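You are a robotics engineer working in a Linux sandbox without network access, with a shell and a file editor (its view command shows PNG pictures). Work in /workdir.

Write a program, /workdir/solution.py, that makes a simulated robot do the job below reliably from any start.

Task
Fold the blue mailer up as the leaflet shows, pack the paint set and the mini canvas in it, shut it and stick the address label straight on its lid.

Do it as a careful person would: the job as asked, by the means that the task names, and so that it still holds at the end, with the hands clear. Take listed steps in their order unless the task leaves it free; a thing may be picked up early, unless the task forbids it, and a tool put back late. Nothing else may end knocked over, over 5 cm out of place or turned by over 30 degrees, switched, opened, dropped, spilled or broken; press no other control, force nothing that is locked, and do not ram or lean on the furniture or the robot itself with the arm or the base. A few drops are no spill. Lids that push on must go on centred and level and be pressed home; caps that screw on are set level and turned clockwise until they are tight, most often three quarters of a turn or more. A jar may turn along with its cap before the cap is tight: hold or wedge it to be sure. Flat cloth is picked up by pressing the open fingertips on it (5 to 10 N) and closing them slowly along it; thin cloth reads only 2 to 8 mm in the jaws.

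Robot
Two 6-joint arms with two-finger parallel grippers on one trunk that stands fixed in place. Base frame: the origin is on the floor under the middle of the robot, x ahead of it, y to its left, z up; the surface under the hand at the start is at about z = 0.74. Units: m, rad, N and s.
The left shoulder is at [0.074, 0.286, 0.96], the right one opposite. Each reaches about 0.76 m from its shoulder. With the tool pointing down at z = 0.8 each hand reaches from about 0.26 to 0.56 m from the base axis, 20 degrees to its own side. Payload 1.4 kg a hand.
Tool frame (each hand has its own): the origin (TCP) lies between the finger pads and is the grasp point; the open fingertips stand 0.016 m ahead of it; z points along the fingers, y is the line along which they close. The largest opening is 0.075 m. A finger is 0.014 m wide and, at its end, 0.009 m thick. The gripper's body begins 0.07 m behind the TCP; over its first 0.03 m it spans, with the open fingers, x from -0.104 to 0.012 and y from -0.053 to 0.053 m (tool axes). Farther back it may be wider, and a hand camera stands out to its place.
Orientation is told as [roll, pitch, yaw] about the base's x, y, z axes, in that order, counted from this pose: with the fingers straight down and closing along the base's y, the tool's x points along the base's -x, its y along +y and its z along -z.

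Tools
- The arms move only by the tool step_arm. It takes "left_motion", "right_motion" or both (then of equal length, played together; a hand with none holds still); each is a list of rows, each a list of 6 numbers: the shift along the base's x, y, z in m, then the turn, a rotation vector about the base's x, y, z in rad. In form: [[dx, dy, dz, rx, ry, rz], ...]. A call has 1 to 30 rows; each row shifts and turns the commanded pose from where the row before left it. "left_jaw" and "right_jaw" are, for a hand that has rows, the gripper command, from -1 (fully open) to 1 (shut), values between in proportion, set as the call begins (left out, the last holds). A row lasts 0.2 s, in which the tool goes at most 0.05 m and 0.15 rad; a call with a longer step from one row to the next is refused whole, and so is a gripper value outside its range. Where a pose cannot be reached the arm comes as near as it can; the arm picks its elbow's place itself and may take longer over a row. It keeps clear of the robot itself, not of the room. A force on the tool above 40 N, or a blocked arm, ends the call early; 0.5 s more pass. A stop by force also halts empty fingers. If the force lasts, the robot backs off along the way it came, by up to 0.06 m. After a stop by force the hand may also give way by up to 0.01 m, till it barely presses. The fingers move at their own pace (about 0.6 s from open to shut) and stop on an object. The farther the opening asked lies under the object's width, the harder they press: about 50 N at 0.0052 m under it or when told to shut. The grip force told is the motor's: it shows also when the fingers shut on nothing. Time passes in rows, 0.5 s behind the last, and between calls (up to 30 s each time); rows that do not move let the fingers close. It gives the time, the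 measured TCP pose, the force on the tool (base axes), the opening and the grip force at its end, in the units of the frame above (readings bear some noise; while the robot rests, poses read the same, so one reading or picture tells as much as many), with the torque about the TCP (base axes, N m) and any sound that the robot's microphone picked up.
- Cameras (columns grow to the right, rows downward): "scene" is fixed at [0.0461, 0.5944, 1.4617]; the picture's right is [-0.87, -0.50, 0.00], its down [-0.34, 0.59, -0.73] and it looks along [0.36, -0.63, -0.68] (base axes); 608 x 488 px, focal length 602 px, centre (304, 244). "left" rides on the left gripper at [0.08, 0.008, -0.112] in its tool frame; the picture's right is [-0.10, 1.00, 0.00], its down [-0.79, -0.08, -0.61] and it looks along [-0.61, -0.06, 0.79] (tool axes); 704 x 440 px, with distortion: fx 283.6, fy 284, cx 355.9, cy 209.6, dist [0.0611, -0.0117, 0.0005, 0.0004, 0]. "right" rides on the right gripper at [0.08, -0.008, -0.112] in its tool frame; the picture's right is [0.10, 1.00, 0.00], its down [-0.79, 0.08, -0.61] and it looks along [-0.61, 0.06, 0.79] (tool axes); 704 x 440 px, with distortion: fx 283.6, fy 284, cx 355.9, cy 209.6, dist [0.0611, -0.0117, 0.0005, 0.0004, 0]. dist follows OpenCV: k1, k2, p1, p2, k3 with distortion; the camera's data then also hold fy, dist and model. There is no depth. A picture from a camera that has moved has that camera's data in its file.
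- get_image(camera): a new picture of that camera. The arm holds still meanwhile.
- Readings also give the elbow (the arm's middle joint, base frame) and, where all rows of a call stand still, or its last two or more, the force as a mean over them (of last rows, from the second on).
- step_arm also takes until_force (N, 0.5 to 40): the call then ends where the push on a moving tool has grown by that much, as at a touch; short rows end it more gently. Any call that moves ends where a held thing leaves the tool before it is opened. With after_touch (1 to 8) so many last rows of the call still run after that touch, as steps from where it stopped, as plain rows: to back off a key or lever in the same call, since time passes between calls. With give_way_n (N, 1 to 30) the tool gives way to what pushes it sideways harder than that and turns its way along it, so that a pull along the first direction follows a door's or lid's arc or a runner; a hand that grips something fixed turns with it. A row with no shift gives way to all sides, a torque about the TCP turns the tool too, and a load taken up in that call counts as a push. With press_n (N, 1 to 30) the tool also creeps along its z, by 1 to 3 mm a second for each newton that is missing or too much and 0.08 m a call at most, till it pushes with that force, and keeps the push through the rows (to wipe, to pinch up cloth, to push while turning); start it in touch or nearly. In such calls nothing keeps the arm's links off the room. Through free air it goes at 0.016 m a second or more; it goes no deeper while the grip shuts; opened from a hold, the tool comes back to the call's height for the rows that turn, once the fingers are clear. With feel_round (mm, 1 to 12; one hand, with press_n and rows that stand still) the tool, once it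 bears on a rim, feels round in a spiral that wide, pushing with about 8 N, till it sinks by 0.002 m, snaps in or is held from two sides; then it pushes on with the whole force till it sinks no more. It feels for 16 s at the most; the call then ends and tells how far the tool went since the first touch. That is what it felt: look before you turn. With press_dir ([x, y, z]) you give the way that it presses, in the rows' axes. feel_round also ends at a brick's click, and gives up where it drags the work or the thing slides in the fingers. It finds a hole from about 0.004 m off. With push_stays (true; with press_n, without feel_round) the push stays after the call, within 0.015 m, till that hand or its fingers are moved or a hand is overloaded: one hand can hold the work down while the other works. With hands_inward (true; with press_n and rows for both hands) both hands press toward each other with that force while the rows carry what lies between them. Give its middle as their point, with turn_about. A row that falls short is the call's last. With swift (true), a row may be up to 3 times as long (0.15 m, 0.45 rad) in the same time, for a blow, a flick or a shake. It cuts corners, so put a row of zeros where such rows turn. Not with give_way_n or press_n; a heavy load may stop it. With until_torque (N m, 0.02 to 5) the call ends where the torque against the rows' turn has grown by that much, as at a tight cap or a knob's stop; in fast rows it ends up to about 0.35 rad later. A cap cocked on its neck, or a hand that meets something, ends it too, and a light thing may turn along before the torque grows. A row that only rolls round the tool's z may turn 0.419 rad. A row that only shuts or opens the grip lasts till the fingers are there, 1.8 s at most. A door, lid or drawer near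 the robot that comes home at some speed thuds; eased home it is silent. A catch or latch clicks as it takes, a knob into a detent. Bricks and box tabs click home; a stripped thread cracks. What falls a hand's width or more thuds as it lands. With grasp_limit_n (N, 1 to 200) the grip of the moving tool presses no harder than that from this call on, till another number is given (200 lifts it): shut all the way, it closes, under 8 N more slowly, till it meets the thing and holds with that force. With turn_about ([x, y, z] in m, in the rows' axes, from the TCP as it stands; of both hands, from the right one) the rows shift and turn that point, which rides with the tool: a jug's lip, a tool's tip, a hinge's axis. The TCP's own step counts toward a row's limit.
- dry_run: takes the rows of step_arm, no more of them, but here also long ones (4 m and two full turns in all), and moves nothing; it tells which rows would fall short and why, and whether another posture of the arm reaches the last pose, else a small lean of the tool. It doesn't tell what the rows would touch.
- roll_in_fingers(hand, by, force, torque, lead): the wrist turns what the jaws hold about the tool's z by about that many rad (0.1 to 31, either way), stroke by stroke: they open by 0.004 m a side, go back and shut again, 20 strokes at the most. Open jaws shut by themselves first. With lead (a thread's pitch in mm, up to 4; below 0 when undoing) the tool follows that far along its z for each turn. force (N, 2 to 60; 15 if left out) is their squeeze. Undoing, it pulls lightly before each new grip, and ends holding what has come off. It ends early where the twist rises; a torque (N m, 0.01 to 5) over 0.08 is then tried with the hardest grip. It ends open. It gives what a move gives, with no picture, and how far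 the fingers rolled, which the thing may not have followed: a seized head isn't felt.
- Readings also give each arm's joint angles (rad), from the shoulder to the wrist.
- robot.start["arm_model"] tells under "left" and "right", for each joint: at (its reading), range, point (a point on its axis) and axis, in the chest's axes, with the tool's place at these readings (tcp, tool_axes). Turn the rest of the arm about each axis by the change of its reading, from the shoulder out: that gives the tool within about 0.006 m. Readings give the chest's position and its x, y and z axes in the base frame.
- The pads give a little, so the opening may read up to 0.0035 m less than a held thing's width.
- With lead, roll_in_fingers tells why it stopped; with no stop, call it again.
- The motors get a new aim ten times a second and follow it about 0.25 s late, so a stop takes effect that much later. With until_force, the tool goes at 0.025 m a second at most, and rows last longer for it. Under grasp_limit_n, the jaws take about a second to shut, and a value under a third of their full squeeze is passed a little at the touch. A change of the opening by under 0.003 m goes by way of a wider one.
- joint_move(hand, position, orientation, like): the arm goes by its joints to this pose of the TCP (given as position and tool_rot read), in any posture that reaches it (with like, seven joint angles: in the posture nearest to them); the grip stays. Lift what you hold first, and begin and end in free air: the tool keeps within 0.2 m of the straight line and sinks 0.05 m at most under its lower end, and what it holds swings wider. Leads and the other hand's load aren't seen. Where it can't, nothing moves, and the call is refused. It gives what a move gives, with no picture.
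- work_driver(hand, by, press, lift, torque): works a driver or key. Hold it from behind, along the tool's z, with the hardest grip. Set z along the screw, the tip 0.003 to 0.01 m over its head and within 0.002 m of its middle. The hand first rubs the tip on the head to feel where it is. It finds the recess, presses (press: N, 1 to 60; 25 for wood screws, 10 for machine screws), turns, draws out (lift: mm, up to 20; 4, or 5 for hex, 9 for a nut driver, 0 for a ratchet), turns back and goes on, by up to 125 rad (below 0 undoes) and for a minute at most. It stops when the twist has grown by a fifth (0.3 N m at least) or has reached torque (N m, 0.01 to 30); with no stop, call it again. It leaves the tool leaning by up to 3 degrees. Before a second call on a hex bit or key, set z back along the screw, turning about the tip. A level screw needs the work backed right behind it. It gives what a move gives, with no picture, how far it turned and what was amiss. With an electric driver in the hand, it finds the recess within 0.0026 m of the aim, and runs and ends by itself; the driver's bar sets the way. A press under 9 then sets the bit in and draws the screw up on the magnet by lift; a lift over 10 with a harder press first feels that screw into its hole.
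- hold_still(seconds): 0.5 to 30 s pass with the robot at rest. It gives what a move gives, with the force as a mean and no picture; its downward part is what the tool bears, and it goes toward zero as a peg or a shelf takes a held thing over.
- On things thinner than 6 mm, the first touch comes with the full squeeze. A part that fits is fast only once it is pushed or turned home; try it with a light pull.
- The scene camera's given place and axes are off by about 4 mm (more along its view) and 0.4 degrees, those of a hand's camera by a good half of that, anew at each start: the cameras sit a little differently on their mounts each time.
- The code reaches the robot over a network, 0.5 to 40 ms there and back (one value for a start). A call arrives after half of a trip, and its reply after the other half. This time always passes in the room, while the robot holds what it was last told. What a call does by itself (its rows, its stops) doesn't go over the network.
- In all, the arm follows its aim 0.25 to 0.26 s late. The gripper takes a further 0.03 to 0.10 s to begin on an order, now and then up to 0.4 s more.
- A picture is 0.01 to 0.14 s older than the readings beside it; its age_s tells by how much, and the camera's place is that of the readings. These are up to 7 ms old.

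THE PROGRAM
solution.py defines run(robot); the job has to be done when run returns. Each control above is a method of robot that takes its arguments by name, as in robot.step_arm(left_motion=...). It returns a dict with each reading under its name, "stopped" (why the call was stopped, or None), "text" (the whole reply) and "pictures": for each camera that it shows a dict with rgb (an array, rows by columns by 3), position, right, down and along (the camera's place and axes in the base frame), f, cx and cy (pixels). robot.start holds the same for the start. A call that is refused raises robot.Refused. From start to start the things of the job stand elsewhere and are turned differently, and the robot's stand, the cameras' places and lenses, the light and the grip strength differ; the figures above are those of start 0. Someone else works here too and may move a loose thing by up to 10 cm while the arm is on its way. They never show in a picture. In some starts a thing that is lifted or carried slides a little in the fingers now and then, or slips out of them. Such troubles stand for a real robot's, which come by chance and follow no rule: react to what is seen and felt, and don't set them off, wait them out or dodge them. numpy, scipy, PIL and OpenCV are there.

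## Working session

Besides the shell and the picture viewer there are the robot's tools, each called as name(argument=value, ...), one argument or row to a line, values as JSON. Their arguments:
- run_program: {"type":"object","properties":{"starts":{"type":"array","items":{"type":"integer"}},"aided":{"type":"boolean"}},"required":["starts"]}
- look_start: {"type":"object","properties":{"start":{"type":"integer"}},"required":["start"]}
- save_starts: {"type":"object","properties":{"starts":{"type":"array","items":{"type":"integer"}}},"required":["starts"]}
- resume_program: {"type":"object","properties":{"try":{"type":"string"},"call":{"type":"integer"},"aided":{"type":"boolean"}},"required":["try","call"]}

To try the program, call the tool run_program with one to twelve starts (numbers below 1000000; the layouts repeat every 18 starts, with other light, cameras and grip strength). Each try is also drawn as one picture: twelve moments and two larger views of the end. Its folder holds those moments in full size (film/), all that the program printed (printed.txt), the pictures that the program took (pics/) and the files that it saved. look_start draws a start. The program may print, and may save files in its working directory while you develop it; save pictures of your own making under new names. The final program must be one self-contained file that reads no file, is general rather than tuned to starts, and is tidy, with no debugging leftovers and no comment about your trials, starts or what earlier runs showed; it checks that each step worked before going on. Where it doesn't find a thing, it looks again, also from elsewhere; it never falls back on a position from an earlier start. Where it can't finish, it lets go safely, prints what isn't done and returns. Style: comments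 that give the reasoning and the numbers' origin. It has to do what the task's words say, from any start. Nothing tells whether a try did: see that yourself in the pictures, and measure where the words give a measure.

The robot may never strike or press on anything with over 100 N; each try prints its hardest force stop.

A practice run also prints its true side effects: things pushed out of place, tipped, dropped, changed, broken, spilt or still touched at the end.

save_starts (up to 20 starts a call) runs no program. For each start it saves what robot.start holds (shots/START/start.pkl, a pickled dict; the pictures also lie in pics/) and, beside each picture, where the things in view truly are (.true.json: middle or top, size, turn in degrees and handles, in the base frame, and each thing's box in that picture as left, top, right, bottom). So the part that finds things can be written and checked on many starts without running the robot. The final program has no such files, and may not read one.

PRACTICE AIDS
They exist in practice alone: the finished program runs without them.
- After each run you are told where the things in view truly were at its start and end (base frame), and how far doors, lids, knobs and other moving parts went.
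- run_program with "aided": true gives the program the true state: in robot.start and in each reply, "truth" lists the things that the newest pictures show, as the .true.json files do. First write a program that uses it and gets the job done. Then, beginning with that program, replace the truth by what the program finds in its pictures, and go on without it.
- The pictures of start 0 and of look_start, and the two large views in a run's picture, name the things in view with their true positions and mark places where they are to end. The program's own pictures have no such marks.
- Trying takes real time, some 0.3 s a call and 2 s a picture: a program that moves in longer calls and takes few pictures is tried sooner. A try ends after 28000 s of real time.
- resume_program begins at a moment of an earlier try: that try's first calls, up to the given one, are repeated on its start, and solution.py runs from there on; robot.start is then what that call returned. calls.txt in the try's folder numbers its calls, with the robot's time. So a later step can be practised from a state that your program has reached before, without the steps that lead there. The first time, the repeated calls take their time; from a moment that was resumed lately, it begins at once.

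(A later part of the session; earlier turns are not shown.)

```bash
cd /workdir && cat src/fold.py
```

```text
def straddle(crease, inner, lean, width, flip):
    """The hand with its jaws across a crease: the inner pad's tip at (outward, up), leaning inward by lean degrees."""
    R = rot(-math.radians(lean) * EY)
    return crease @ tool(np.array([inner[0], 0, inner[1]]) + R[:, 0] * width / 2, -R[:, 2], flip * R[:, 0])


def standing(crease, at, lean, width, flip, above=0.0):
    """The same with the inner finger standing on the card; as it leans it rolls onto its tip's far corner."""
    turn, thick = math.radians(lean), 0.0076
    inner = (at - thick * (1 - math.cos(turn)), CARD / 2 + above + thick * max(0, math.sin(turn)))
    return straddle(crease, inner, lean, width, flip)


APPROACH = np.array([pose([0, 0, -d]) for d in (0, 0.008, 0.02, 0.04, 0.06)])
SLANTS = [(0, 0)] + list(itertools.product(range(0, 360, 30), (12, 24, 35)))


def floor_holds(m, states, spots, slants=SLANTS, facings=range(0, 360, 45), graze=0.0):
    """Ways to hold the mailer down with shut fingertips, clear of the panels in all these states."""
    keys = list(itertools.product(spots, slants, facings))
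    poses = [m.touching(*spot, m.leaning(*slant, facing)) for spot, slant, facing in keys]
    return clear_holds(m, states, keys, poses, 0.1, graze)


def wall_holds(m, states, side, places, slants):
    """The same on top of a locked side wall."""
    keys = list(itertools.product(places, slants, range(0, 360, 45)))
    return clear_holds(m, states, keys, [standing_on(m.at("floor", side * 85, v, HEIGHT), m.leaning(*slant, facing))
                                         for v, slant, facing in keys], 0.04)


def rim_holds(m, states, places):
    """The same on the outer edge of either side wall, clear of the lid as it comes down between them."""
    keys = [((side, v), (90 - side * (90 + turn), lean), facing) for side, v, turn, lean, facing
            in itertools.product((1, -1), places, (-35, 0, 35), (15, 28), range(0, 360, 45))]
    return clear_holds(m, states, keys, [with_tip(m.at("floor", side * 89, v, HEIGHT), m.leaning(*slant, facing))
                                         for (side, v), slant, facing in keys], 0.05, 0.002)


def clear_holds(m, states, keys, poses, approach, graze=0.0):
    poses = np.array(poses)
    above = poses @ pose([0, 0, -approach])
    gap = np.min([state.gap(placed(poses, upper(SHUT_HAND, 0.012))) + graze for state in states]
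                 + [m.gap(placed(poses @ pose([0, 0, -d]), SHUT_HAND)) for d in np.linspace(0.3, 1, 3) * approach], 0)
    return [Way([A, T], SHUT_HAND, key, key[1][1] * 1e-4 + max(0, 0.009 - g), presses=True)
            for A, T, key, g in zip(above, poses, keys, gap) if g > 0.005]


class Crease(Step):
    """Folds a flap of the flat blank with one hand.

    One finger holds the card down at the crease, the other takes the flap's cut edge by friction, and the hand
    rocks. Each stroke leaves the flap steeper, until the edge slides up the pad and the jaws shut on the flap.
    """
    ROCK = 42   # less gains too little a stroke against the card's spring-back
    ENOUGH = 57   # the slope at which rocking has done its part

    def __init__(self, flap, length, places, goal=None, upright=85, dwell=10):
        self.flap, self.length, self.places, self.goal = flap, length / 1000, places, goal
        self.upright, self.dwell = upright, dwell
        self.name = f"crease the {flap if isinstance(flap, str) else flap[0]} flap"
        self.end = ("inner", flap[1]) if flap[0] == "top" else flap
        # The front ears are bent back where they meet a side's flap.
        self.loose, self.opening = [flap, self.end] + [("front ear", side) for side in (1, -1) if flap == "front"], 0.075

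    def done(self, m, tries):
        return m.slope(self.end) > (self.upright - 4 * max(0, tries - 1) if self.goal else self.ENOUGH)

    def states(self, m):
        return [m, m.folded({self.flap: 90})]

    def ways(self, m):
        ways = []
        for along, flip in itertools.product(self.places, (1, -1)):
            C = m.crease(self.flap, along)
            poses = [standing(C, -0.01, 0, 0.075, flip, 0.075), standing(C, -0.004, 0, 0.075, flip),
                     standing(C, -0.004, self.ROCK, 0.075, flip), standing(C, -0.004, self.ROCK, 0, flip),
                     standing(C, -0.004, 0, 0, flip)]
            if self.goal:
                poses += [standing(C, -0.048, 47, 0.05, flip), standing(C, -self.length, 0, 0.075, flip)]
            balls = [placed(T, upper(OPEN_HAND if k < 3 else SHUT_HAND, 0.03)) for k, T in enumerate(poses)]
            gap = m.gap(np.vstack(balls), [self.flap, self.end])
            if gap > 0:
                ways.append(Way(poses, OPEN_HAND, (along, flip), max(0, 0.008 - gap)))
        self.support = [1000 * apply(m.crease(self.flap, along), [out, 0, 0])[:2]
                        for along in self.places for out in (-0.015, 0.02)]
        return ways

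    def run(self, bench, arm, way, *_):
        station, idle = bench.mailer.T, 0
        # On the flat card the outer finger must reach down to the table, 3 mm under the inner one.
        dip = -3.5
        bench.travel(arm, station @ way.poses[0], 0.075)
        look, sure = lambda: bench.look(arm, *self.loose, stay=True), True
        while (rest := bench.mailer.slope(self.end)) <= self.ENOUGH:
            before = bench.mailer.crease(self.flap, way.how[0])
            self.stroke(bench, arm, *way.how, dip if rest < 8 else 0)
            sure = look()
            if bench.mailer.slope(self.end) < rest + 3:
                idle += 1
                # If the card has slid, the inner finger didn't hold it; if not, the outer one passed over its edge.
                dip += 2.5 if (inv(before) @ bench.mailer.crease(self.flap, way.how[0]))[0, 3] < -0.005 else -2
            if idle > 2 or np.linalg.norm((bench.mailer.T - station)[:3, 3]) > 0.035:
                raise Trouble("a flap doesn't stay up")
        if self.end != self.flap:
            # A crease softens as it is bent, so the first pinch may go almost wholly into the strip's other crease.
            self.stroke(bench, arm, *way.how, 0)
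            sure = look()
        for _ in range(3 if self.goal else 0):
            self.fold_over(bench, arm, *way.how)
            sure = look()
            if self.done(bench.mailer, 0) or np.linalg.norm((bench.mailer.T - station)[:3, 3]) > 0.035:
                break
        if not self.goal:
            bench.rig.move({arm: shifted(arm.aim, 0.075 * EZ)}, speed=0.15)
        if not sure:
            bench.look(arm, *self.loose)

    def stroke(self, bench, arm, along, flip, lean):
        rig, rest = bench.rig, bench.mailer.slope(self.end)
        C = Mailer(bench.mailer.T).crease(self.flap, along)

        def aim(lean, width, force=0, above=0.0, at=-0.004, rise=0.0):
            T = standing(C, at, lean, width, flip, above) @ pose([0, 0, -rise])
            return arm.loaded(T, -force * EZ, apply(C, [at - 0.004, 0, CARD / 2]) if lean >= 0 else None)

        def rise(width):
            """A stiff flap's edge may stick on the pad as the jaws close, so the hand rises with it."""
            height = math.sqrt(max(0, self.length ** 2 - width ** 2)) - self.length * math.sin(math.radians(rest))
            return max(0, height) if steep and self.end == self.flap else 0

        def rock(width, force, rise=0.0):
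            rig.move({arm: [aim(lean, width - 0.00012 * lean * (width > 0.01), force, rise=rise)
                            for lean in np.linspace(0, self.ROCK, 6)]}, speed=0.06)

        # Under 33 degrees, the friction angle of pad and card, the edge can't slide up the pad.
        steep = rest > 34
        width = self.length * math.cos(math.radians(rest)) + 0.004
        wide = min(0.075, width + 0.012)
        at = -0.004 - (wide - width) / 2
        rig.move({arm: aim(lean, wide, 0, 0.008, at)}, speed=0.15, jaws={arm: wide})
        rig.settle(arm)
        rig.move({arm: [aim(lean, wide, 0, -0.002, at), aim(lean, wide, 14, 0, at)]}, speed=0.08)
        for _ in range(6):
            ask, before = min(width, arm.opening) - 0.012, arm.opening
            middle = (width + ask) / 2 if steep else width
            rig.play({arm: [aim(lean, middle, 14 if steep else 16, rise=rise(middle))] * 2}, {arm: ask},
                     again=2, grasp_limit_n=16 if steep else 11)
            width = min(width + 0.004, arm.opening)
            if width < 0.7 * self.length or (arm.opening > before - 0.003 and arm.squeeze > 7):
                break
        if width < 0.7 * self.length and rest > 15:
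            for width in np.linspace(width, 0, 4)[1:]:
                rig.play({arm: [aim(0, max(width, CARD), 10, at=-0.004 if width else -0.002, rise=rise(width))] * 2},
                         {arm: width}, again=2, grasp_limit_n=25 if self.end == self.flap else 35)
            high = max(0, rise(0) - 0.004)
            rock(CARD, 10 if high else 14, high)
            rig.move({arm: [aim(20, CARD, 8, rise=high), aim(0, CARD, 2, rise=high)]}, speed=0.1)
            rig.play({arm: [aim(0, 0.075, 0, high + above, -0.0375) for above in (0.002, 0.008, 0.008)]}, {arm: 0.075})
        elif width < 0.7 * self.length:
            rig.move({arm: [aim(0, width, 0, 0.008)] * 3}, jaws={arm: 0.075})
        else:
            rock(width, 19)
            rig.play({arm: [aim(self.ROCK, (arm.opening + 0.075) / 2, 10)] + [aim(self.ROCK, 0.075, 5)] * 2},
                     {arm: 0.075})
            rig.move({arm: [aim(self.ROCK, 0.075, 0, 0.004), aim(self.ROCK / 2, 0.075, 0, 0.006),
                            aim(0, 0.075, 0, 0.008)]}, speed=0.1)

    def fold_over(self, bench, arm, along, flip):
        """The inner finger holds the card down farther in, and the outer one pushes the flap over toward it."""
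        rig, C = bench.rig, bench.mailer.crease(self.flap, along)
        rest = math.radians(bench.mailer.angles[self.flap])
        # The steeper the flap stands already, the farther in the jaws reach, and the longer their lever may be.
        at = -min(self.length + 0.003, 0.07 - self.length * math.cos(rest))
        hinge, lever = np.array([at - 0.0076, CARD / 2]), 0.7 * self.length + 0.75 * max(0, -at - 0.05)
        span = np.ptp(PANELS[self.flap][3] @ np.abs(PANELS[self.flap][2][1::-1]))

        def push(angle):
            """The outer fingertip on the flap; the inner one keeps pressing with 11 N besides."""
            turn = math.radians(angle)
            normal = np.array([-math.sin(turn), math.cos(turn)])
            chord = lever * np.array([math.cos(turn), math.sin(turn)]) - CARD / 2 * normal - hinge
            width = np.linalg.norm(chord) - 0.0076
            T = standing(C, at, math.degrees(math.atan2(chord[1], chord[0])), width, flip)
            down = max(0, -normal[1]) * crease_moment(span, angle) / lever
            force = max(17, 11 + down)
            x, z = hinge + chord * down / force
            rig.move({arm: arm.loaded(T, -force * EZ, apply(C, [x, 0, z]))}, speed=0.08, jaws={arm: width},
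                     again=2, grasp_limit_n=40)

        above = standing(C, at, 0, 0.075, flip, 0.075)
        if arm.aim[2, 3] > above[2, 3] - 0.02:
            rig.move({arm: above}, speed=0.1, jaws={arm: 0.075})
        rig.move({arm: [standing(C, at, 0, 0.075, flip, 0.008), standing(C, at, 0, 0.075, flip, -0.002),
                        arm.loaded(standing(C, at, 0, 0.075, flip), -14 * EZ)]}, speed=0.08, jaws={arm: 0.075})
        for angle in np.arange(self.goal, 90, -12)[::-1]:
            push(angle)
        rig.wait(self.dwell if at < -self.length + 0.004 else 4)
        for angle in (self.goal - 20, 120, 100):
            push(angle)
        rig.move({arm: standing(C, at, 5, 0.075, flip, 0.005)}, speed=0.1, jaws={arm: 0.075})
        rig.move({arm: above}, speed=0.15)


class BackWall(Step):
    """Lifts the lid by its flap, takes hold of the lid itself and pushes the back wall over with it."""
    name = "fold the back wall"
    support = [(0, 0), (0, 49), (0, -30)]
    loose, opening = ["back", "lid", "tuck", ("back ear", 1), ("back ear", -1)], 0.055
    LIFT = [(0, 90), (20, 68), (40, 46), (60, 24), (80, 0)]                # back wall, tuck flap
    PUSH = np.array([(38, 6), (55, -7), (70, -22), (92, -44), (120, -75), (138, -98), (150, -96), (180, -100)])   # back wall, lid
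    PINCH, GRIP = 215, 182   # mm on the blank
    FREE, GOAL = 134, 169   # from the first on, pressing straight down will do, and the other hand makes way

    def done(self, m, tries):
        # Under 82 degrees its ears stand too high for the side walls to lock over them.
        return m.angles["back"] > 84 - 3 * max(0, tries - 1)

    def begun(self, m):
        return m.angles["back"] > 35 and m.angles["lid"] < -15

    def pushed(self, m, angle):
        return m.folded({"back": angle, "lid": np.interp(angle, *self.PUSH.T), "tuck": 0})

    def states(self, m):
        return [m.folded({"back": b, "lid": 0, "tuck": t}) for b, t in self.LIFT if not self.begun(m)] + [
            self.pushed(m, 110), self.pushed(m, self.FREE + 6), m.folded({"back": 76, "lid": -48, "tuck": 15})]

    def duties(self, m):
        # Only a slot is left between the two walls, so the fingers stand with their thin way across it.
        slants = [(math.degrees(math.atan2(v, u)), math.hypot(u, v)) for u in (-20, -10, 0, 10, 20) for v in (0, -4)]
        spots = [("floor", u, v) for u in (-45, -25, 0, 25, 45) for v in (-13, -18)]
        m = m.folded({"front": min(m.angles["front"], 91)})   # it yields to their taper
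        return [floor_holds(m, self.states(m), spots, slants, (0, 180), 0.003)]

    def ways(self, m):
        ways = []
        for u, flip, tilt in itertools.product((-25, 25), (1, -1), (0, -20, 20)):
            first = m.grasping("tuck", u, self.PINCH, flip, tilt)
            lift = [m.folded({"back": b, "lid": 0, "tuck": t}).grasping("tuck", u, self.PINCH, flip, tilt) for b, t in self.LIFT]
            poses = [shifted(first, -0.06 * first[:3, 2]), first, *lift, self.on_lid(m, 38, u, flip, tilt)]
            if self.begun(m):
                poses = self.over_flap(m, u, flip, tilt)[::-1]
            poses += [self.on_lid(m, b, u, flip, tilt) for b in (110, 140, self.GOAL)]
            poses += self.over_flap(self.released(m), u, flip, tilt)
            if self.pushed(m, 110).gap(placed(poses[-5], AJAR_HAND), ["lid", "tuck"]) > 0.004:
                ways.append(Way(poses, AJAR_HAND, (u, flip, tilt), abs(tilt) * 1e-4, shared=[slice(-3)]))
        return ways

    def released(self, m):
        return m.folded({"back": 92, "lid": -52, "tuck": 19})

    def over_flap(self, m, u, flip, tilt):
        """The grasp on the lid, and the pose from which the open jaws reach it past the tuck flap."""
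        G = m.grasping("lid", u, self.GRIP, flip, tilt)
        return [G, shifted(G, m.at("tuck", u, 255) - m.at("lid", u, self.GRIP) - 0.02 * G[:3, 2])]

    def on_lid(self, m, angle, u, flip, tilt):
        return self.pushed(m, angle).grasping("lid", u, self.GRIP, flip, tilt)
< truncated lines 262-320 >
...           angle = min(angle + self.GOAL - sunk(angle), angle + 8, 180)
                    rig.move({arm: [aim(angle, straight_down=True)] * 2}, speed=0.06)
        except Trouble:
            # The wall has been pushed as hard as the robot allows; a little less will hold it there.
            rig.move({arm: [aim(angle - 7, straight_down=True)] * 2}, speed=0.04)
        rig.wait(12)
        debug_look(bench, arm, "back", angle, wall_angle(), sunk(angle))
        grasp, away = self.over_flap(self.released(m), u, *how)
        rig.move({arm: [self.on_lid(m, angle, u, *how) for angle in (150, 130, 110)] + [grasp]}, speed=0.08)
        rig.grip({arm: self.opening})
        rig.move({arm: away}, speed=0.12)
        bench.mailer = self.released(m).folded({("back ear", side): -45 for side in (1, -1)})
        bench.look(arm, *self.loose)


def side_holds(m, states, side, firm=False):
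    """Holds at the far end from the side that is being worked on. Only those on the floor keep it from tipping."""
    far = lambda turn: 90 + side * (90 + turn)
    slants = [(0, 0)] + [(far(turn), lean) for turn in (-50, 0, 50) for lean in (14, 26)]
    holds = []
    if m.angles["outer", -side] < 8 and not firm:
        # The standing flap and the ears leave little room there; they yield to the fingers' taper.
        for graze, places in ((0, (0,)), (0.003, (-25, 25))):
            if len(holds) < 8:
                holds += floor_holds(m, states, [(("outer", -side), -side * 116, v) for v in places], slants, graze=graze)
    elif m.locked(-side) and not firm:
        holds = wall_holds(m, states, -side, (-15, 15), slants)
    for graze in (0, 0.003):
        if len(holds) < 8:
            holds += floor_holds(m, states, [("floor", -side * u, v) for u in (28, 43) for v in (-20, -5, 15)],
                                 [(far(turn), lean) for turn in (-20, 0, 20, 40) for lean in (18, 27)],
                                 [far(turn) for turn in range(-60, 61, 20)], graze)
    return holds


class Ear(Step):
    """Pinches an ear from above and turns it round its upright crease, so that its wall bears no load."""
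    OUT, UP, GOAL, LET_GO = 36, 35, 146, 106   # mm from the ear's crease and from its wall's; degrees

    def __init__(self, wall, side):
        self.wall, self.ear, self.side, self.name = wall, (wall + " ear", side), side, f"turn a {wall} ear in"
        self.upward, self.opposite = (EY, "front ear") if wall == "back" else (-EY, "back ear")
        self.loose = [self.ear]

    def done(self, m, tries):
        return m.angles[self.ear] > 62

    def pinching(self, m, angle, flip, tilt):
        # An ear that is turned in would strike the floor if its wall leaned inward.
        F = m.folded({self.ear: angle, self.wall: np.interp(angle, (0, 40), (m.angles[self.wall], 90.5))}).frame(self.ear)
        tip = apply(F, (self.side * (85 + self.OUT) * EX + (49 + self.UP) * self.upward + 1.5 * EZ) / 1000)
        lean = math.radians(tilt)
        return tool(tip, -F[:3, :3] @ (math.cos(lean) * self.upward + math.sin(lean) * self.side * EX), flip * F[:3, 2])

    def duties(self, m):
        return [side_holds(m, [m], self.side)]

    def ways(self, m):
        ways, rest, inner = [], m.angles[self.ear], ("inner", self.side)
        # The side's standing flap yields to the fingers' sloping edge, but they may also catch it and drag it along.
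        near, m = (m.folded({inner: m.angles[inner] - give}) for give in (3, max(3, m.slope(inner) - 72)))
        # A wall that leans inward is drawn upright by its ear.
        drawn, held = m.folded({self.wall: min(m.angles[self.wall], 90.5)}), [self.ear, (self.opposite, self.side)]
        for ahead, flip, tilt in itertools.product((0, 20, 40), (1, -1), (0, -6, -10, -14, 8, 18)):
            # The open jaws may start ahead of the ear, which saves the wrist some of its turn.
            first, width = rest + ahead, 0.022 + 0.07 * math.tan(math.radians(ahead))
            poses = np.array([self.pinching(m, angle, flip, tilt) for angle in np.linspace(first, self.GOAL, 17)])
            last = self.pinching(m, self.LET_GO, flip, tilt)
            coming, turning = placed(poses[0] @ APPROACH, hand_shape(min(width, 0.075))), placed(poses, SHUT_HAND)
            gap = min(m.gap(coming, [self.ear]).min(), drawn.gap(turning, held).min() + 0.004)
            catch = max(0, 0.007 - near.gap(np.vstack([coming, turning]), set(PANELS) - {inner}).min())
            if gap > 0.003 and width < 0.085:
                poses = [poses[0] @ pose([0, 0, -0.05]), *poses[::4], last @ pose([0, 0, -0.05])]
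                ways.append(Way(poses, AJAR_HAND, (first, width, flip, tilt),
                                max(0, 0.008 - gap, 2 * catch) + 1e-4 * abs(tilt) + 5e-5 * ahead))
        return ways

    def run(self, bench, arm, way, holder, hold):
        rig, m = bench.rig, bench.mailer
        first, width, *how = way.how
        bench.press(holder, hold, 14)
        bench.travel(arm, m.T @ way.poses[0], width)
        rig.move({arm: m.T @ way.poses[1]}, speed=0.1)
        rig.grip({arm: 0}, grasp_limit_n=200)
        if not 0.001 < arm.opening < 0.006:
            raise Trouble("the jaws missed the ear")
        twist = crease_moment(0.054, self.GOAL) * m.crease(self.ear)[:3, 1]
        rig.move({arm: [self.pinching(m, angle, *how) for angle in np.linspace(first, self.GOAL - 15, 6)]
                  + [arm.loaded(self.pinching(m, self.GOAL, *how), np.zeros(3), torque=-twist)]}, speed=0.08)
        rig.wait(8)
        rig.move({arm: [self.pinching(m, angle, *how) for angle in np.linspace(self.GOAL, self.LET_GO, 4)]}, speed=0.08)
        rig.grip({arm: 0.014})
        rig.move({arm: m.T @ way.poses[-1]}, speed=0.15)
        bench.let_go(holder)
        bench.mailer = m.folded({self.ear: 85})
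        bench.look(arm, self.ear)


def with_side(m, side, outer, slope):
    """The mailer with an outer wall at one angle and the inner wall at another slope."""
    # The two creases beside the narrow strip on top share the bend.
    top = (slope - outer) / 2
    return m.folded({("outer", side): outer, ("top", side): top, ("inner", side): slope - outer - top})


class RollOver(Step):
    """The jaws lift an outer wall by its inner one; then one finger tips that over, and the jaws shut on both."""
    name = "roll a side wall over"
    LIFT = [(20, 84), (40, 93), (59, 102)]   # outer wall, slope of the inner wall
    # The same, with the wrist's lean outward and how far down the inner wall its finger is.
    CLOSE = [(45, 152, 45, 40), (62, 155, 45, 40), (80, 165, 40, 40), (90, 185, 38, 36), (90, 205, 38, 26), (90, 230, 38, 17)]
    HOME = [(90, 234, 18, 22), (90, 242, 4, 30), (90, 252, 0, 38), (90, 270, 0, 39), (90, 270, 0, 43)]

    def __init__(self, side):
        self.side, self.outer, self.inner, self.clicks = side, ("outer", side), ("inner", side), 0
        self.loose, self.opening = [self.outer, ("top", side), self.inner], 0.075

    def done(self, m, tries):
        # Tabs that have missed their slots can stand on the floor and look just the same.
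        return m.locked(self.side) and (self.clicks > 0 or tries > 2)

    def raised(self, m):
        return m if m.angles[self.outer] > 18 else m.folded({self.outer: 28})

    def states(self, m):
        return [m, m.folded({self.outer: 86}), with_side(m, self.side, 90, 180)]

    def duties(self, m):
        return [] if m.locked(self.side) else [side_holds(m, self.states(m), self.side, firm=self.raised(m) is not m)]

    def axes(self, m, flip, tilt, lean):
        """Out from the wall, up along the fingers, and the tool's axes."""
        out, _, up = (m.crease(self.outer)[:3, :3] @ rot(math.radians(lean) * EY)).T
        return out, up, tool(0 * EZ, -rot(math.radians(tilt) * out) @ up, flip * out)[:3, :3]

    def lifting(self, m, v, flip, tilt):
        """With the inner wall pinched: where it stands, on its way up, and where it will stay."""
        rest = (m.angles[self.outer], m.slope(self.inner))
        return [with_tip(with_side(m, self.side, outer, slope).at(self.inner, self.side * 186, v),
                         self.axes(m, flip, tilt, 90 - slope)[2])
                for outer, slope in [rest] + self.LIFT + [(30, min(28 + rest[1] - rest[0], 106))]]

    def jaws(self, m, v, flip, tilt, outer, slope, lean, reach, width=None):
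        """The hand's pose and opening with one finger so far down the inner wall and the other at the outer wall."""
        s, (out, up, axes) = self.side, self.axes(m, flip, tilt, lean)
        m = with_side(m, s, outer, slope)
        face = m.way(self.inner, 0, 0, -1)
        tip = m.at(self.inner, s * (154.1 + reach), v, 0) + 0.0076 * max(0, out @ face) * face
        if width is None:
            wall = np.array([m.at(self.outer, s * u, v, 0) - tip for u in np.linspace(100, 148.8, 25)])
            width = (wall @ out)[wall @ up >= min(0, (wall @ up).max())].max()
        return with_tip(tip + out * width / 2, axes), width

    def stroke(self, m, *how):
        """From clear of the walls as they stand to where the inner one hangs over the ears."""
        outer, slope = m.angles[self.outer], m.slope(self.inner)
        lean = np.interp(slope, (170, 215), (45, 38))
        keys = [(outer, slope - 22, lean, 36)] + [(outer + 4, s, lean, 40) for s in (135, 150) if s > slope]
        width = min(0.075, self.jaws(m, *how, *keys[-1])[1] + 0.009)
        keys = [(*key, width) for key in keys] + [key for key in self.CLOSE[:-1] if key[0] > outer + 8 and key[1] > slope]
        return [self.jaws(m, *how, *key) for key in keys + self.CLOSE[-1:]]

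    def ways(self, m):
        ways = []
        own = [(part, self.side) for part in ("outer", "top", "inner", "front ear", "back ear")]
        for how in itertools.product((-26, -16, -8, 8, 16, 26), (1, -1), (0, -7, 7, -16, 16, -25, 25)):
            stroke = [self.jaws(m, *how, *key) for key in self.CLOSE[-1:] + self.HOME[1::3]]
            if not m.locked(self.side):
                stroke = self.stroke(self.raised(m), *how) + stroke[1:]
            poses = [T for T, _ in stroke]
            gap = min(m.gap(placed(T, hand_shape(width)), own) for T, width in stroke)
            if self.raised(m) is not m:
                poses = [self.lifting(m, *how)[k] for k in (0, 3, 4)] + poses
            if gap > 0.003:
                poses = [poses[0] @ pose([0, 0, -0.045])] + poses + [poses[-1] @ pose([0, 0, -0.062])]
                ways.append(Way(poses, hand_shape(0.045), how, max(0, 0.008 - gap) + 1e-4 * abs(how[2]),
                                shared=[slice(-3)]))
        return ways

    def run(self, bench, arm, way, holder, hold=None):
        rig, m, clicks = bench.rig, bench.mailer, bench.rig.clicks
        if hold:
            bench.press(holder, hold, 20)
            if self.raised(m) is not m:
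                self.lift(bench, arm, way)
            self.roll(bench, arm, way.how, holder)
        else:
            bench.travel(arm, m.T @ way.poses[-1], 0.03)
        with contextlib.suppress(Trouble):
            self.lock(bench, arm, way)
        self.clicks += rig.clicks - clicks
        self.release(bench, arm, way, self.clicks > 0)

    def lift(self, bench, arm, way):
        rig = bench.rig
        first, *lift, last = self.lifting(bench.mailer, *way.how)
        bench.travel(arm, bench.mailer.T @ way.poses[0], 0.032)
        rig.move({arm: first}, speed=0.1)
        rig.grip({arm: 0}, grasp_limit_n=200)
        rig.move({arm: lift}, speed=0.06)
        rig.wait(4)
        if arm.opening < 0.001:
            raise Trouble("the jaws lost the side wall")
        rig.move({arm: last}, speed=0.08)
        rig.grip({arm: 0.032})
        rig.move({arm: last @ pose([0, 0, -0.045])}, speed=0.12)
        bench.mailer = self.raised(bench.mailer)
        bench.look(arm, *self.loose)
        if self.raised(bench.mailer) is not bench.mailer:
            raise Trouble("a side wall doesn't stay up")

    def roll(self, bench, arm, how, holder):
        rig, m = bench.rig, bench.mailer
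        stroke = self.stroke(m, *how)
        bench.travel(arm, stroke[0][0] @ pose([0, 0, -0.02]), stroke[0][1])
        for T, width in stroke:
            rig.move({arm: T}, speed=0.08, jaws={arm: width}, grasp_limit_n=50)
        debug_side(bench, arm, self.side, 'rolled')
        self.bear_down(bench, arm, how)
        bench.let_go(holder)
        bench.mailer = with_side(m, self.side, 90, 230)
        bench.park(holder)

    def bear_down(self, bench, arm, how):
        """The slanted pad presses on the inner wall's upper edge, which bends the outer crease of the two alone.

        Left to itself that crease stops at 70 degrees with the tabs barely in; set further, it pushes them home.
        """
        T, width = self.jaws(bench.mailer, *how, *self.CLOSE[-1])
        bench.rig.move({arm: arm.loaded(shifted(T, -0.004 * EZ), -11 * EZ)}, speed=0.04, jaws={arm: width})
        debug_side(bench, arm, self.side, 'borne')
        bench.rig.wait(8)
        bench.rig.move({arm: T}, speed=0.06)

    def lock(self, bench, arm, way):
        """The jaws hold both walls flat together, the tabs over their slots, and slide down them."""
        rig, clicks, m = bench.rig, bench.rig.clicks, bench.mailer
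        *swing, (clamp, _), (home, _) = (self.jaws(m, *way.how, *key) for key in self.HOME)
        for T, width in swing[2 * m.locked(self.side):]:
            rig.move({arm: T}, speed=0.05, jaws={arm: width}, grasp_limit_n=50)
        debug_side(bench, arm, self.side, 'swung')
        # Two walls and the ears between them are 9 mm thick. It takes a hard squeeze to scrape the tabs over the
        # floor to their slots, but only under a light one can the inner wall slide down.
        for squeeze, ease in ((0.005, 0.0086), (0.012, 0.0084), (0.0045, 0.009), (0.012, 0.008), (0.004, 0.008), (0.012, 0.0087)):
            rig.play({arm: [clamp] * 4}, {arm: squeeze}, grasp_limit_n=50)
            debug_side(bench, arm, self.side, 'clamp', squeeze * 1000)
            rig.play({arm: [clamp] * 3}, {arm: ease})
            debug_side(bench, arm, self.side, 'ease', ease * 1000)
            if rig.clicks == clicks:
                rig.move({arm: arm.loaded(home, -7 * EZ)}, speed=0.025)
                debug_side(bench, arm, self.side, 'drag')
            if rig.clicks > clicks or self.clicks:
                break
            rig.move({arm: home}, speed=0.05, jaws={arm: 0.012})

    def release(self, bench, arm, way, locked):
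        # Walls that have not locked spring apart and outward, and would cling to the fingers.
        rig, m = bench.rig, bench.mailer
        aside = (not locked) * 0.01 * m.way("floor", self.side, 0, 0)
        rig.play({arm: [shifted(arm.now(), aside)] * 3}, {arm: 0.03 if locked else 0.075}, again=2)
        rig.move({arm: shifted(m.T @ way.poses[-1], aside)}, speed=0.1)
        bench.mailer = with_side(m, self.side, 90, 270)
        bench.look(arm, *self.loose)
```

```bash
cd /workdir && cat src/plan.py; cat t44.py t45.py
```

```text
class Room:
    """The table and how far each point above it is from the things that stand there."""
    CELL = 0.007
    CORNER = np.array([0.0, -0.77, TABLE])
    SHAPE, LEVELS = (130, 220), 80

    def __init__(self, heights, table):
        self.heights, self.table = heights, table
        layers = [self.cells() + level * self.CELL * EZ for level in range(self.LEVELS)]

        def field(distance):
            return np.dstack([np.float32(distance(points)) for points in layers])

        plate = field(trunk_distance)
        # What else each kind of thing must keep off: a hand that works alone has the other arm parked beside it.
        # The shelf's size includes the margin that the robot keeps with its hands, which the card doesn't need.
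        self.robot = {"card": plate + 0.012, "hand": plate} | {
            hand: np.minimum(plate, field(lambda p: box_distance(p, pose([0.19, -side * 0.41, 1.17]), [0.18, 0.085, 0.21])))
            for hand, side in zip(HANDS, (1, -1))}
        self.set_things([])

    @classmethod
    def unseen(cls):
        """The room before it is mapped: the table's loose things are up to 0.08 m high, leaflets stand at its back."""
        x = cls.cells()[..., 0]
        return cls(np.clip(3 * (x - 0.48), 0.08, 0.35), x > 0)

    @classmethod
    def mapped(cls, views, blank, boxes):
        """From pictures of the table with the flat blank and some known loose things on it."""
        cells = cls.cells()
        wood, free = [camera.shows("wood") for camera in views], [1 - camera.hidden for camera in views]

        def shows_table(z):
            """Whether about half of the pictures show the table behind each cell at this height."""
            seen, in_view = (sum(table_map(camera, np.float32(image), cls.CELL, cls.CORNER[:2], cls.SHAPE, TABLE + z)
                                 for camera, image in zip(views, images)) for images in (wood, free))
            # From afar, parts of the robot that aren't masked hide much, so the near pictures have their own say.
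            from_near = mosaic(views, wood, cls.CELL, cls.CORNER[:2], cls.SHAPE, TABLE + z) > 0.5
            return (seen > 0.9) & ((seen > 0.42 * in_view) | from_near)

        bare = ndimage.binary_opening(shows_table(0), np.ones((3, 3)))
        # The table is square to the robot; its front and its left end are where most of the wood stops.
        rows, columns = np.flatnonzero(bare.sum(1) > 25), np.flatnonzero(bare.sum(0) > 15)
        table = np.zeros(cls.SHAPE, bool)
        table[rows[0] + 1:, :columns[-1]] = True
        flat = apply(inv(blank), cells)
        known = bare | ~table | np.array([[cv2.pointPolygonTest(OUTLINE.astype(np.float32), p[:2], True) > -0.012
                                           for p in row] for row in flat])
        for T, half in boxes:
            known |= (np.abs(apply(inv(T), cells))[..., :2] < half[:2] + 0.012 + half[2]).all(-1)
        known = ~ndimage.binary_opening(~known, np.ones((3, 3)), border_value=1)
        # Where no table shows past a thing, it is a leaflet, which leans back by 1 in 3.
        behind = cells[..., 0] - np.maximum.accumulate(np.where(known, cells[..., 0], 0), 0)
        heights = np.where(known, 0, np.minimum(0.01 + 3 * behind, 0.4))
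        for z in np.arange(0.22, 0.01, -0.02):
            heights[~known & shows_table(z)] = z
        # Shadows make low patches: small ones, and some beside the loose things.
        patches, count = ndimage.label(heights > 0)
        shadow = (ndimage.maximum(heights, patches, range(count + 1)) < 0.045) & (np.bincount(patches.ravel()) < 60)
        heights[shadow[patches]] = 0
        for T, half in boxes:
            heights[(heights < 0.045) & (np.abs(apply(inv(T), cells))[..., :2] < half[:2] + 0.045).all(-1)] = 0
        return cls(heights, table)

    @classmethod
    def cells(cls):
        return np.dstack([*(np.indices(cls.SHAPE) * cls.CELL + cls.CORNER[:2, None, None]), np.full(cls.SHAPE, TABLE)])

    def review(self, thing):
        """Strikes out low patches round a thing where its latest pictures show the table, or the thing itself."""
        cells = self.cells()
        beyond = (np.abs(apply(inv(thing.T), cells)) - thing.half)[..., :2].max(-1)
        wood = (camera.shows("wood") for camera in thing.pictures)
        bare = mosaic(thing.pictures, wood, self.CELL, self.CORNER[:2], self.SHAPE, TABLE)
        self.heights[(self.heights < 0.12) & ((beyond < 0.012) | (beyond < 0.1) & (bare > 0.5))] = 0

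    def set_things(self, boxes):
        """Adds loose things, each a pose and its half sizes, to what stands fixed."""
        heights = self.heights.copy()
        for T, half in boxes:
            under = (np.abs(apply(inv(T), self.cells()))[..., :2] < half[:2]).all(-1)
            heights[under] = np.maximum(heights[under], T[2, 3] + half[2] - TABLE)
        free = (np.arange(self.LEVELS) + 0.5) * self.CELL > heights[..., None]
        field = np.float32((ndimage.distance_transform_edt(free) - 0.5) * self.CELL)
        self.fields = {kind: np.minimum(field, near).ravel() for kind, near in self.robot.items()}

    def index(self, points, axis):
        cell = ((points[..., axis] - self.CORNER[axis]) / self.CELL + 0.5).astype(np.int32)
        return np.clip(cell, 0, (*self.SHAPE, self.LEVELS)[axis] - 1)

    def gap(self, balls, kind="hand"):
        flat = (self.index(balls, 0) * self.SHAPE[1] + self.index(balls, 1)) * self.LEVELS + self.index(balls, 2)
        return (self.fields[kind][flat] - balls[..., 3]).min(-1)

    def bears(self, points):
        return self.table[self.index(points, 0), self.index(points, 1)].all(-1)


# A clearance of GOOD covers what the arms' calibration and their sag leave open; under TIGHT nothing is tried.
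GOOD, TIGHT = 0.014, 0.005


class Way:
    """One hand's part in a step: key poses in the mailer's frame, the first of them in free air."""

    def __init__(self, poses, shape, how, cost=0.0, presses=False, only=None, shared=(slice(None),), errand=None):
        self.poses, self.shape, self.how, self.cost = np.array(poses), shape, how, cost
        self.presses = presses   # on the card, so that the table must be under its last pose
        self.only = only         # the arm that it is for, if not for both
        self.shared = shared     # for each duty of the other hand, the poses at which it is there too
        self.errand = errand     # the hand's balls where it fetches something, in the room's frame

    def clearance(self, arm, stations, room, alone):
        T = stations[:, None] @ self.poses
        gap = np.where((room.bears(T[:, -1:, :3, 3]) | (not self.presses)) & (self.only in (None, arm)), 1.0, -1.0)
        for k in range(len(self.poses)):
            ok = gap > TIGHT
            gap[ok] = np.minimum(gap[ok], arm.reach(T[ok, k]))
        for k in range(len(self.poses)):
            ok = gap > TIGHT
            balls = arm.kin.shape(T[ok, k], self.shape[OUTERMOST])
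            gap[ok] = np.minimum(gap[ok], room.gap(balls, arm.hand if alone else "hand"))
        return gap


class Step:
    """Something to be done to the mailer. It offers ways for the working hand and for one that holds."""
    name = ""
    support = [(0, 0)]   # places on the blank (mm) that need the table under them
    loose = ()           # the creases that it changes
    opening = 0.03       # of the jaws, to let go if it fails
    failures = ()        # the arm, the way and the station of each try that didn't work

    def ways(self, m):
        raise NotImplementedError

    def duties(self, m):
        """For each thing that the other hand has to do in turn, the holds that would serve."""
        return []

    def states(self, m):
        return [m]

    def sequel(self, m):
        """Steps of which one has to be possible afterwards at the same station, and the mailer as they find it."""
        return [], m


class Choice:
    """The best way of doing a step, for each of many places of the mailer (stations)."""

    def __init__(self, step, bench, m=None):
        self.step, self.m, self.room, self.arms = step, m or bench.mailer.own(), bench.room, bench.arms
        self.ways, self.duties, self.hand_gaps = step.ways(self.m), step.duties(self.m), {}
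        steps, after = step.sequel(self.m)
        self.sequel = [Choice(later, bench, after) for later in steps]
        self.here = bench.mailer.T
        self.weigh(self.here[None])

    def weigh(self, stations):
        step, m, room, self.stations = self.step, self.m, self.room, stations
        self.space = np.where(room.bears(placed(stations, np.pad(step.support, ((0, 0), (0, 2))) / 1000)), 1.0, -1.0)
        # The card may come nearer to things than a hand may, and where it lies already it has room.
        lying = np.where(np.abs(stations - self.here).max((1, 2)) < 1e-6, 1, rims_gap(m.rims(), stations, room))
        swept = [state.rims()[np.abs(state.rims() - m.rims()).max(1) > 0.001] for state in step.states(m)]
        for gap in [lying] + [rims_gap(rims, stations, room) for rims in swept if len(rims)]:
            self.space = np.minimum(self.space, gap + 0.008)
        self.work = self.values(self.ways, self.space > TIGHT, not self.duties)
        for arm, how, T in step.failures:
            # What has failed at about this station is left as a last resort, and that arm is trusted less there.
            near = np.linalg.norm((stations - T)[:, :2] @ [[0.1, 0], [0, 0], [0, 0], [0, 1]], axis=(1, 2)) < 0.04
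            share = np.where(near, np.array([[0.15 if way.how == how else 0.7] for way in self.ways] or 1), 1)
            values = self.work[self.arms.index(arm)]
            values[:] = np.minimum(values, TIGHT + share * (values - TIGHT))
        by_arm, self.holding = self.work.max(1), []
        for holds in self.duties:
            self.holding.append(self.values(holds, by_arm.max(0) > TIGHT, False))
            by_arm = np.minimum(by_arm, self.holding[-1].max(1)[::-1])
        self.value = by_arm.max(0)
        for later in self.sequel:
            later.weigh(stations)
        if self.sequel:
            self.value = np.minimum(self.value, np.max([later.value for later in self.sequel], 0))

    def values(self, ways, wanted, alone):
        """Clearance less cost, by arm, way and station."""
        out = np.full((2, max(1, len(ways)), len(wanted)), -1, np.float32)
        for (a, arm), (w, way) in itertools.product(enumerate(self.arms), enumerate(ways)):
            gap = np.minimum(way.clearance(arm, self.stations[wanted], self.room, alone), self.space[wanted])
            if way.errand is not None and (ok := gap > TIGHT).any():
                gap[ok] = np.minimum(gap[ok], self.m.gap(placed(np.linalg.inv(self.stations[wanted][ok]), way.errand)))
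            out[a, w, wanted] = np.minimum(gap, 2 * GOOD) - way.cost
        return out

    def best(self, k):
        """At one station: the value, the working arm and its way, the other arm and its hold for each duty."""
        best = (-1.0,)
        for flat in np.argsort(-self.work[..., k], None)[:24]:
            a, w = np.unravel_index(flat, self.work.shape[:2])
            value, holds = self.work[a, w, k], []
            for duty in range(len(self.duties)):
                if value > max(best[0], TIGHT):
                    value, hold = self.beside(a, w, duty, k, max(best[0], TIGHT), value)
                    holds.append(hold)
            if value > max(best[0], TIGHT):
                best = (value, self.arms[a], self.ways[w], self.arms[1 - a], *holds)
        if self.sequel and best[0] > TIGHT:
            best = (min(best[0], max(later.best(k)[0] for later in self.sequel)), *best[1:])
        return best

    def beside(self, a, w, duty, k, least, enough):
        """The best hold for a duty beside a way of the working arm, and its value."""
        way, holds, S = self.ways[w], self.duties[duty], self.stations[k]
        poses = way.poses[way.shared[duty]]
        if not holds:
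            return -1.0, None
        if (w, duty) not in self.hand_gaps:
            holding = placed(np.array([h.poses[-1] for h in holds]), SHUT_HAND)
            self.hand_gaps[w, duty] = hands_apart(placed(poses, way.shape), holding)
        hopes = np.minimum(self.holding[duty][1 - a, :, k], self.hand_gaps[w, duty])
        order = np.argsort(-hopes)[:30]
        order = order[hopes[order] > least]
        if not len(order):
            return -1.0, None
        # The forearms, unlike the hands, lie differently at each station.
        arm, holder, values = self.arms[a], self.arms[1 - a], hopes[order]
        poses, held = S @ poses, S @ np.array([holds[h].poses[-1] for h in order])
        for poses, held in ((poses, held), (arm.commanded(poses), holder.commanded(held))):
            if values.max() > least:
                swept, balls, hand = arm.kin.shape(poses, way.shape, True), holder.kin.shape(held, SHUT_HAND, True), len(SHUT_HAND)
                values = np.min([values, hands_apart(swept[:, hand:], balls), hands_apart(swept[:, :hand], balls[:, hand:])], 0)
        return min(values.max(), enough), holds[order[values.argmax()]]


def hands_apart(swept, others):
    """The room between one arm's balls in some poses and the other's in each of some, less what the robot keeps."""
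    swept = swept.reshape(-1, 4)
    small, large = swept[swept[:, 3] < 0.01], swept[swept[:, 3] >= 0.01]
    gaps = cdist(others.reshape(-1, 4)[:, :3], large[:, :3]) - large[:, 3] - 0.003
    gaps = gaps.min(1).reshape(others.shape[:2])
    if len(small):
        distance, nearest = cKDTree(small[:, :3]).query(others[..., :3], distance_upper_bound=0.1)
        gaps = np.minimum(gaps, distance - np.r_[small[:, 3], 0][nearest] - 0.007)
    return (gaps - others[..., 3]).min(1)


def rims_gap(rims, stations, room):
    """How far points of the mailer are from the things on the table, and from the robot, at each station."""
    return np.concatenate([room.gap(placed(part, rims), "card") for part in np.array_split(stations, len(stations) // 2000 + 1)])


def handles(m):
    """Holds by which the mailer can be slid about: on standing flaps and walls."""
    spots = [("front", u, -84) for u in (-35, 35)] + [("tuck", 0, 232)]
    spots += [(("inner", s), s * 188, 0) for s in (1, -1)] + [(("wing", s), s * 104, 160) for s in (1, -1)]
    spots = [(name, u, v) for name, u, v in spots if 55 < m.slope(name) < 110 and m.at(name, u, v)[2] < 0.075]
    walls = [(("outer", s), s * 125, -15) for s in (1, -1) if m.locked(s)]
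    tilts = (0, -18, 18, -36, 36) if len(walls) == 2 else (0, -20, 20) if len(spots) < 4 else (0,)
    ways = []
    for (name, u, v), flip, tilt in itertools.product(spots + walls, (1, -1), tilts):
        # The jaws come down nearer to upright than the flap stands, and turn it that far.
        turn = np.clip(88 - m.slope(name), -8, 18)
        G, own = m.folded({name: m.angles[name] + turn}).grasping(name, u, v, flip, tilt), [name]
        if name[0] == "outer":
            G = shifted(G, 0.0034 * m.way(name, 0, 0, 1))
            own += [(part, name[1]) for part in ("top", "inner", "front ear", "back ear")]
        poses, width = np.array([shifted(G, -0.055 * G[:3, 2]), G]), 0.028 + 0.001 * abs(turn)
        if m.gap(placed(np.r_[poses, [poses.mean(0)]], hand_shape(width)), own).min() > 0.005:
            # A pull on the front wall could bend it open again while nothing holds it.
            ways.append(Way(poses, hand_shape(width), (name, width), abs(tilt) * 1e-4 + 0.002 * (name == "front")))
    return ways


MIDDLE = np.array([[0, 0.02, 0, 0], [0, 0.06, 0, 0]])   # the mailer's centre of weight lies between these


def pushed(point, way, length):
    """How the flat blank moves when a point of it is pushed; its friction acts about 0.13 m from its middle."""
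    middle = MIDDLE[:, :3].mean(0)
    lever = cross(point - middle, way)[2]
    shift = length / (1 + (lever / 0.13) ** 2)
    return shifted(turn_about(middle, EZ, shift * lever / 0.13 ** 2), shift * way)


class Routes:
    """The stations that the mailer can be slid to, with what it takes to get there."""
    STEP = (0.015, 0.015, math.radians(7.5))
    REGRASP = 25   # as costly as so many steps

    def __init__(self, bench):
        m, room = bench.mailer.own(), bench.room
        here = np.r_[bench.mailer.T[:2, 3], yaw_of(bench.mailer.T)]
        spans = [np.arange(min(0, round((low - at) / step)), max(0, round((high - at) / step)) + 1)
                 for at, step, low, high in zip(here, self.STEP, (0.2, -0.34), (0.54, 0.22))] + [np.arange(48)]
        index = np.stack(np.meshgrid(*spans, indexing="ij"), -1)
        places = here + index.reshape(-1, 3) * self.STEP
        stations = np.array([on_table(0, 0, yaw) for yaw in places[:48, 2]])[index[..., 2].ravel()]
        stations[:, :2, 3] = places[:, :2]
        first = np.flatnonzero(~index.reshape(-1, 3).any(1))[0]
        gap = rims_gap(m.rims(), stations, room)
        free = (gap >= min(0.004, gap[first])) & room.bears(placed(stations, MIDDLE))
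        free[first] = True
        number = np.where(free, np.cumsum(free) - 1, -1).reshape(index.shape[:3])
        self.stations, self.gap, self.first, n = stations[free], gap[free], number.ravel()[first], free.sum()
        self.grasps = [(arm, way) for arm in bench.rig.arms.values() for way in handles(m)]
        # One layer of the graph for the mailer let go, and one for each grasp.
        padded = np.pad(number, ((1, 1), (1, 1), (0, 0)), constant_values=-1)
        steps = [(np.roll(padded, d, (0, 1, 2))[1:-1, 1:-1][number >= 0], np.linalg.norm(d))
                 for d in itertools.product((-1, 0, 1), repeat=3) if d > (0, 0, 0)]
        near = np.clip(1 - self.gap / 0.015, 0, 2) * 6
        edges = [np.zeros((3, 0), np.float32)]
        for layer, (arm, way) in enumerate(self.grasps, 1):
            reach = way.clearance(arm, self.stations, room, True)
            # Where the mailer lies now, a grasp that is just possible is better than none.
            ok = reach > np.where(np.linalg.norm(self.stations - bench.mailer.T, axis=(1, 2)) < 0.04, TIGHT, 0.01)
            a = np.flatnonzero(ok)
            edges.append(np.float32([a, a + layer * n, self.REGRASP * (0.5 + 100 * way.cost) + 0 * a]))
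            for b, length in steps:
                a = np.flatnonzero(ok & (b >= 0) & ok[b])
                edges.append(np.float32([a + layer * n, b[a] + layer * n, length * (1 + near[a] + near[b[a]])]))
        edges = np.hstack(edges)
        edges = sparse.csr_matrix((edges[2], np.int32(edges[:2])), shape=(n * (len(self.grasps) + 1),) * 2)
        cost, self.before = dijkstra(edges, False, self.first, True)
        self.cost = cost[:n]

    def first_stroke(self, goal):
        """The grasp and the stations of the first part of the way to a station."""
        nodes, n = [goal], len(self.stations)
        while nodes[-1] != self.first:
            nodes.append(self.before[nodes[-1]])
        stroke = list(itertools.takewhile(lambda node: node >= n, nodes[-2::-1]))
        return self.grasps[stroke[0] // n - 1], self.stations[np.array(stroke) % n]
"""Dead ends: recorded states with noise on the angles; is there still a station for each stage?"""
exec(open("t23.py").read().rsplit("if __name"+"__",1)[0])
import glob
def value(b,step,S):
    c=Choice(step,b); c.weigh(S); top=np.argsort(-c.value)[:60]; best=-1
    for k in top:
        if c.value[k]<=max(best,TIGHT) or best>0.012: break
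        best=max(best,c.best(k)[0])
    return best*1000,len(c.ways),[len(d) for d in c.duties]
if __name__=='__main__':
  rng=np.random.default_rng(int(sys.argv[1])); runs=[d[5:] for d in sorted(glob.glob('runs/091_*')+glob.glob('runs/088_*'))]; t0=time.time()
  while time.time()-t0<float(sys.argv[3]):
    run=rng.choice(runs); mk=rng.choice(list(sys.argv[2]))
    try: b=state(run,mk)
    except KeyError: continue
    m=b.mailer; A={}
    for k,v in m.angles.items():
        if abs(v)>10 and not (k[0] in('outer','top','inner') and m.locked(k[1])) and not (mk>'e' and (k in('front','back') or 'ear' in k[0])): A[k]=v+float(os.environ.get("K",1))*rng.normal(0,4 if k[0] in ('top','inner') else 5 if k in('front','back') else 8)
    b.mailer=m.folded(A); R=Routes(b); ok=np.flatnonzero(np.isfinite(R.cost)); S=R.stations[rng.permutation(ok)[:1500]]
    for s in stages(b)['abcdefghijk'.index(mk)]:
        if s.done(b.mailer,0): continue
        v,w,h=value(b,s,S); print(mk,run,'BAD' if v<5 else 'low' if v<9 else 'ok',round(v),s.name,getattr(s,'side',''),w,h,len(ok),{k if isinstance(k,str) else k[0]+'+-'[k[1]<0]:round(v) for k,v in A.items()} if v<9 else '',flush=True)
exec(open("t43.py").read().rsplit("if __name"+"__",1)[0])
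G=pickle.load(open('runs/091_start230/marks.pkl','rb'))['b']['extra']['G']
p,c=b.goods; exp=p.T
print(p.find([cam(459,0),cam(460)],exp,0.11),p.T[:2,3],np.degrees(yaw_of(p.T)),(G@on_table(0.427,-0.512,0))[:2,3])
p.T=G@on_table(0.427,-0.512,np.radians(-171)); b.note_things()
sh=lambda t:{(a.hand,k):round(g*1000) for (a,k),(g,_) in b.grasps_on(t).items()}
print(sh(p),sh(c)); H=show(b); pl=b.spare_place(p,b.grasps_on(p)); print(pl and (pl[1:3],pl[3][:2,3]))
b.room.review(p); print(sh(p),sh(c)); pl=b.spare_place(p,b.grasps_on(p)); print(pl and (pl[1:3],pl[3][:2,3]))
grid([H,cv2.imread(P[459])[...,::-1]],2)
```

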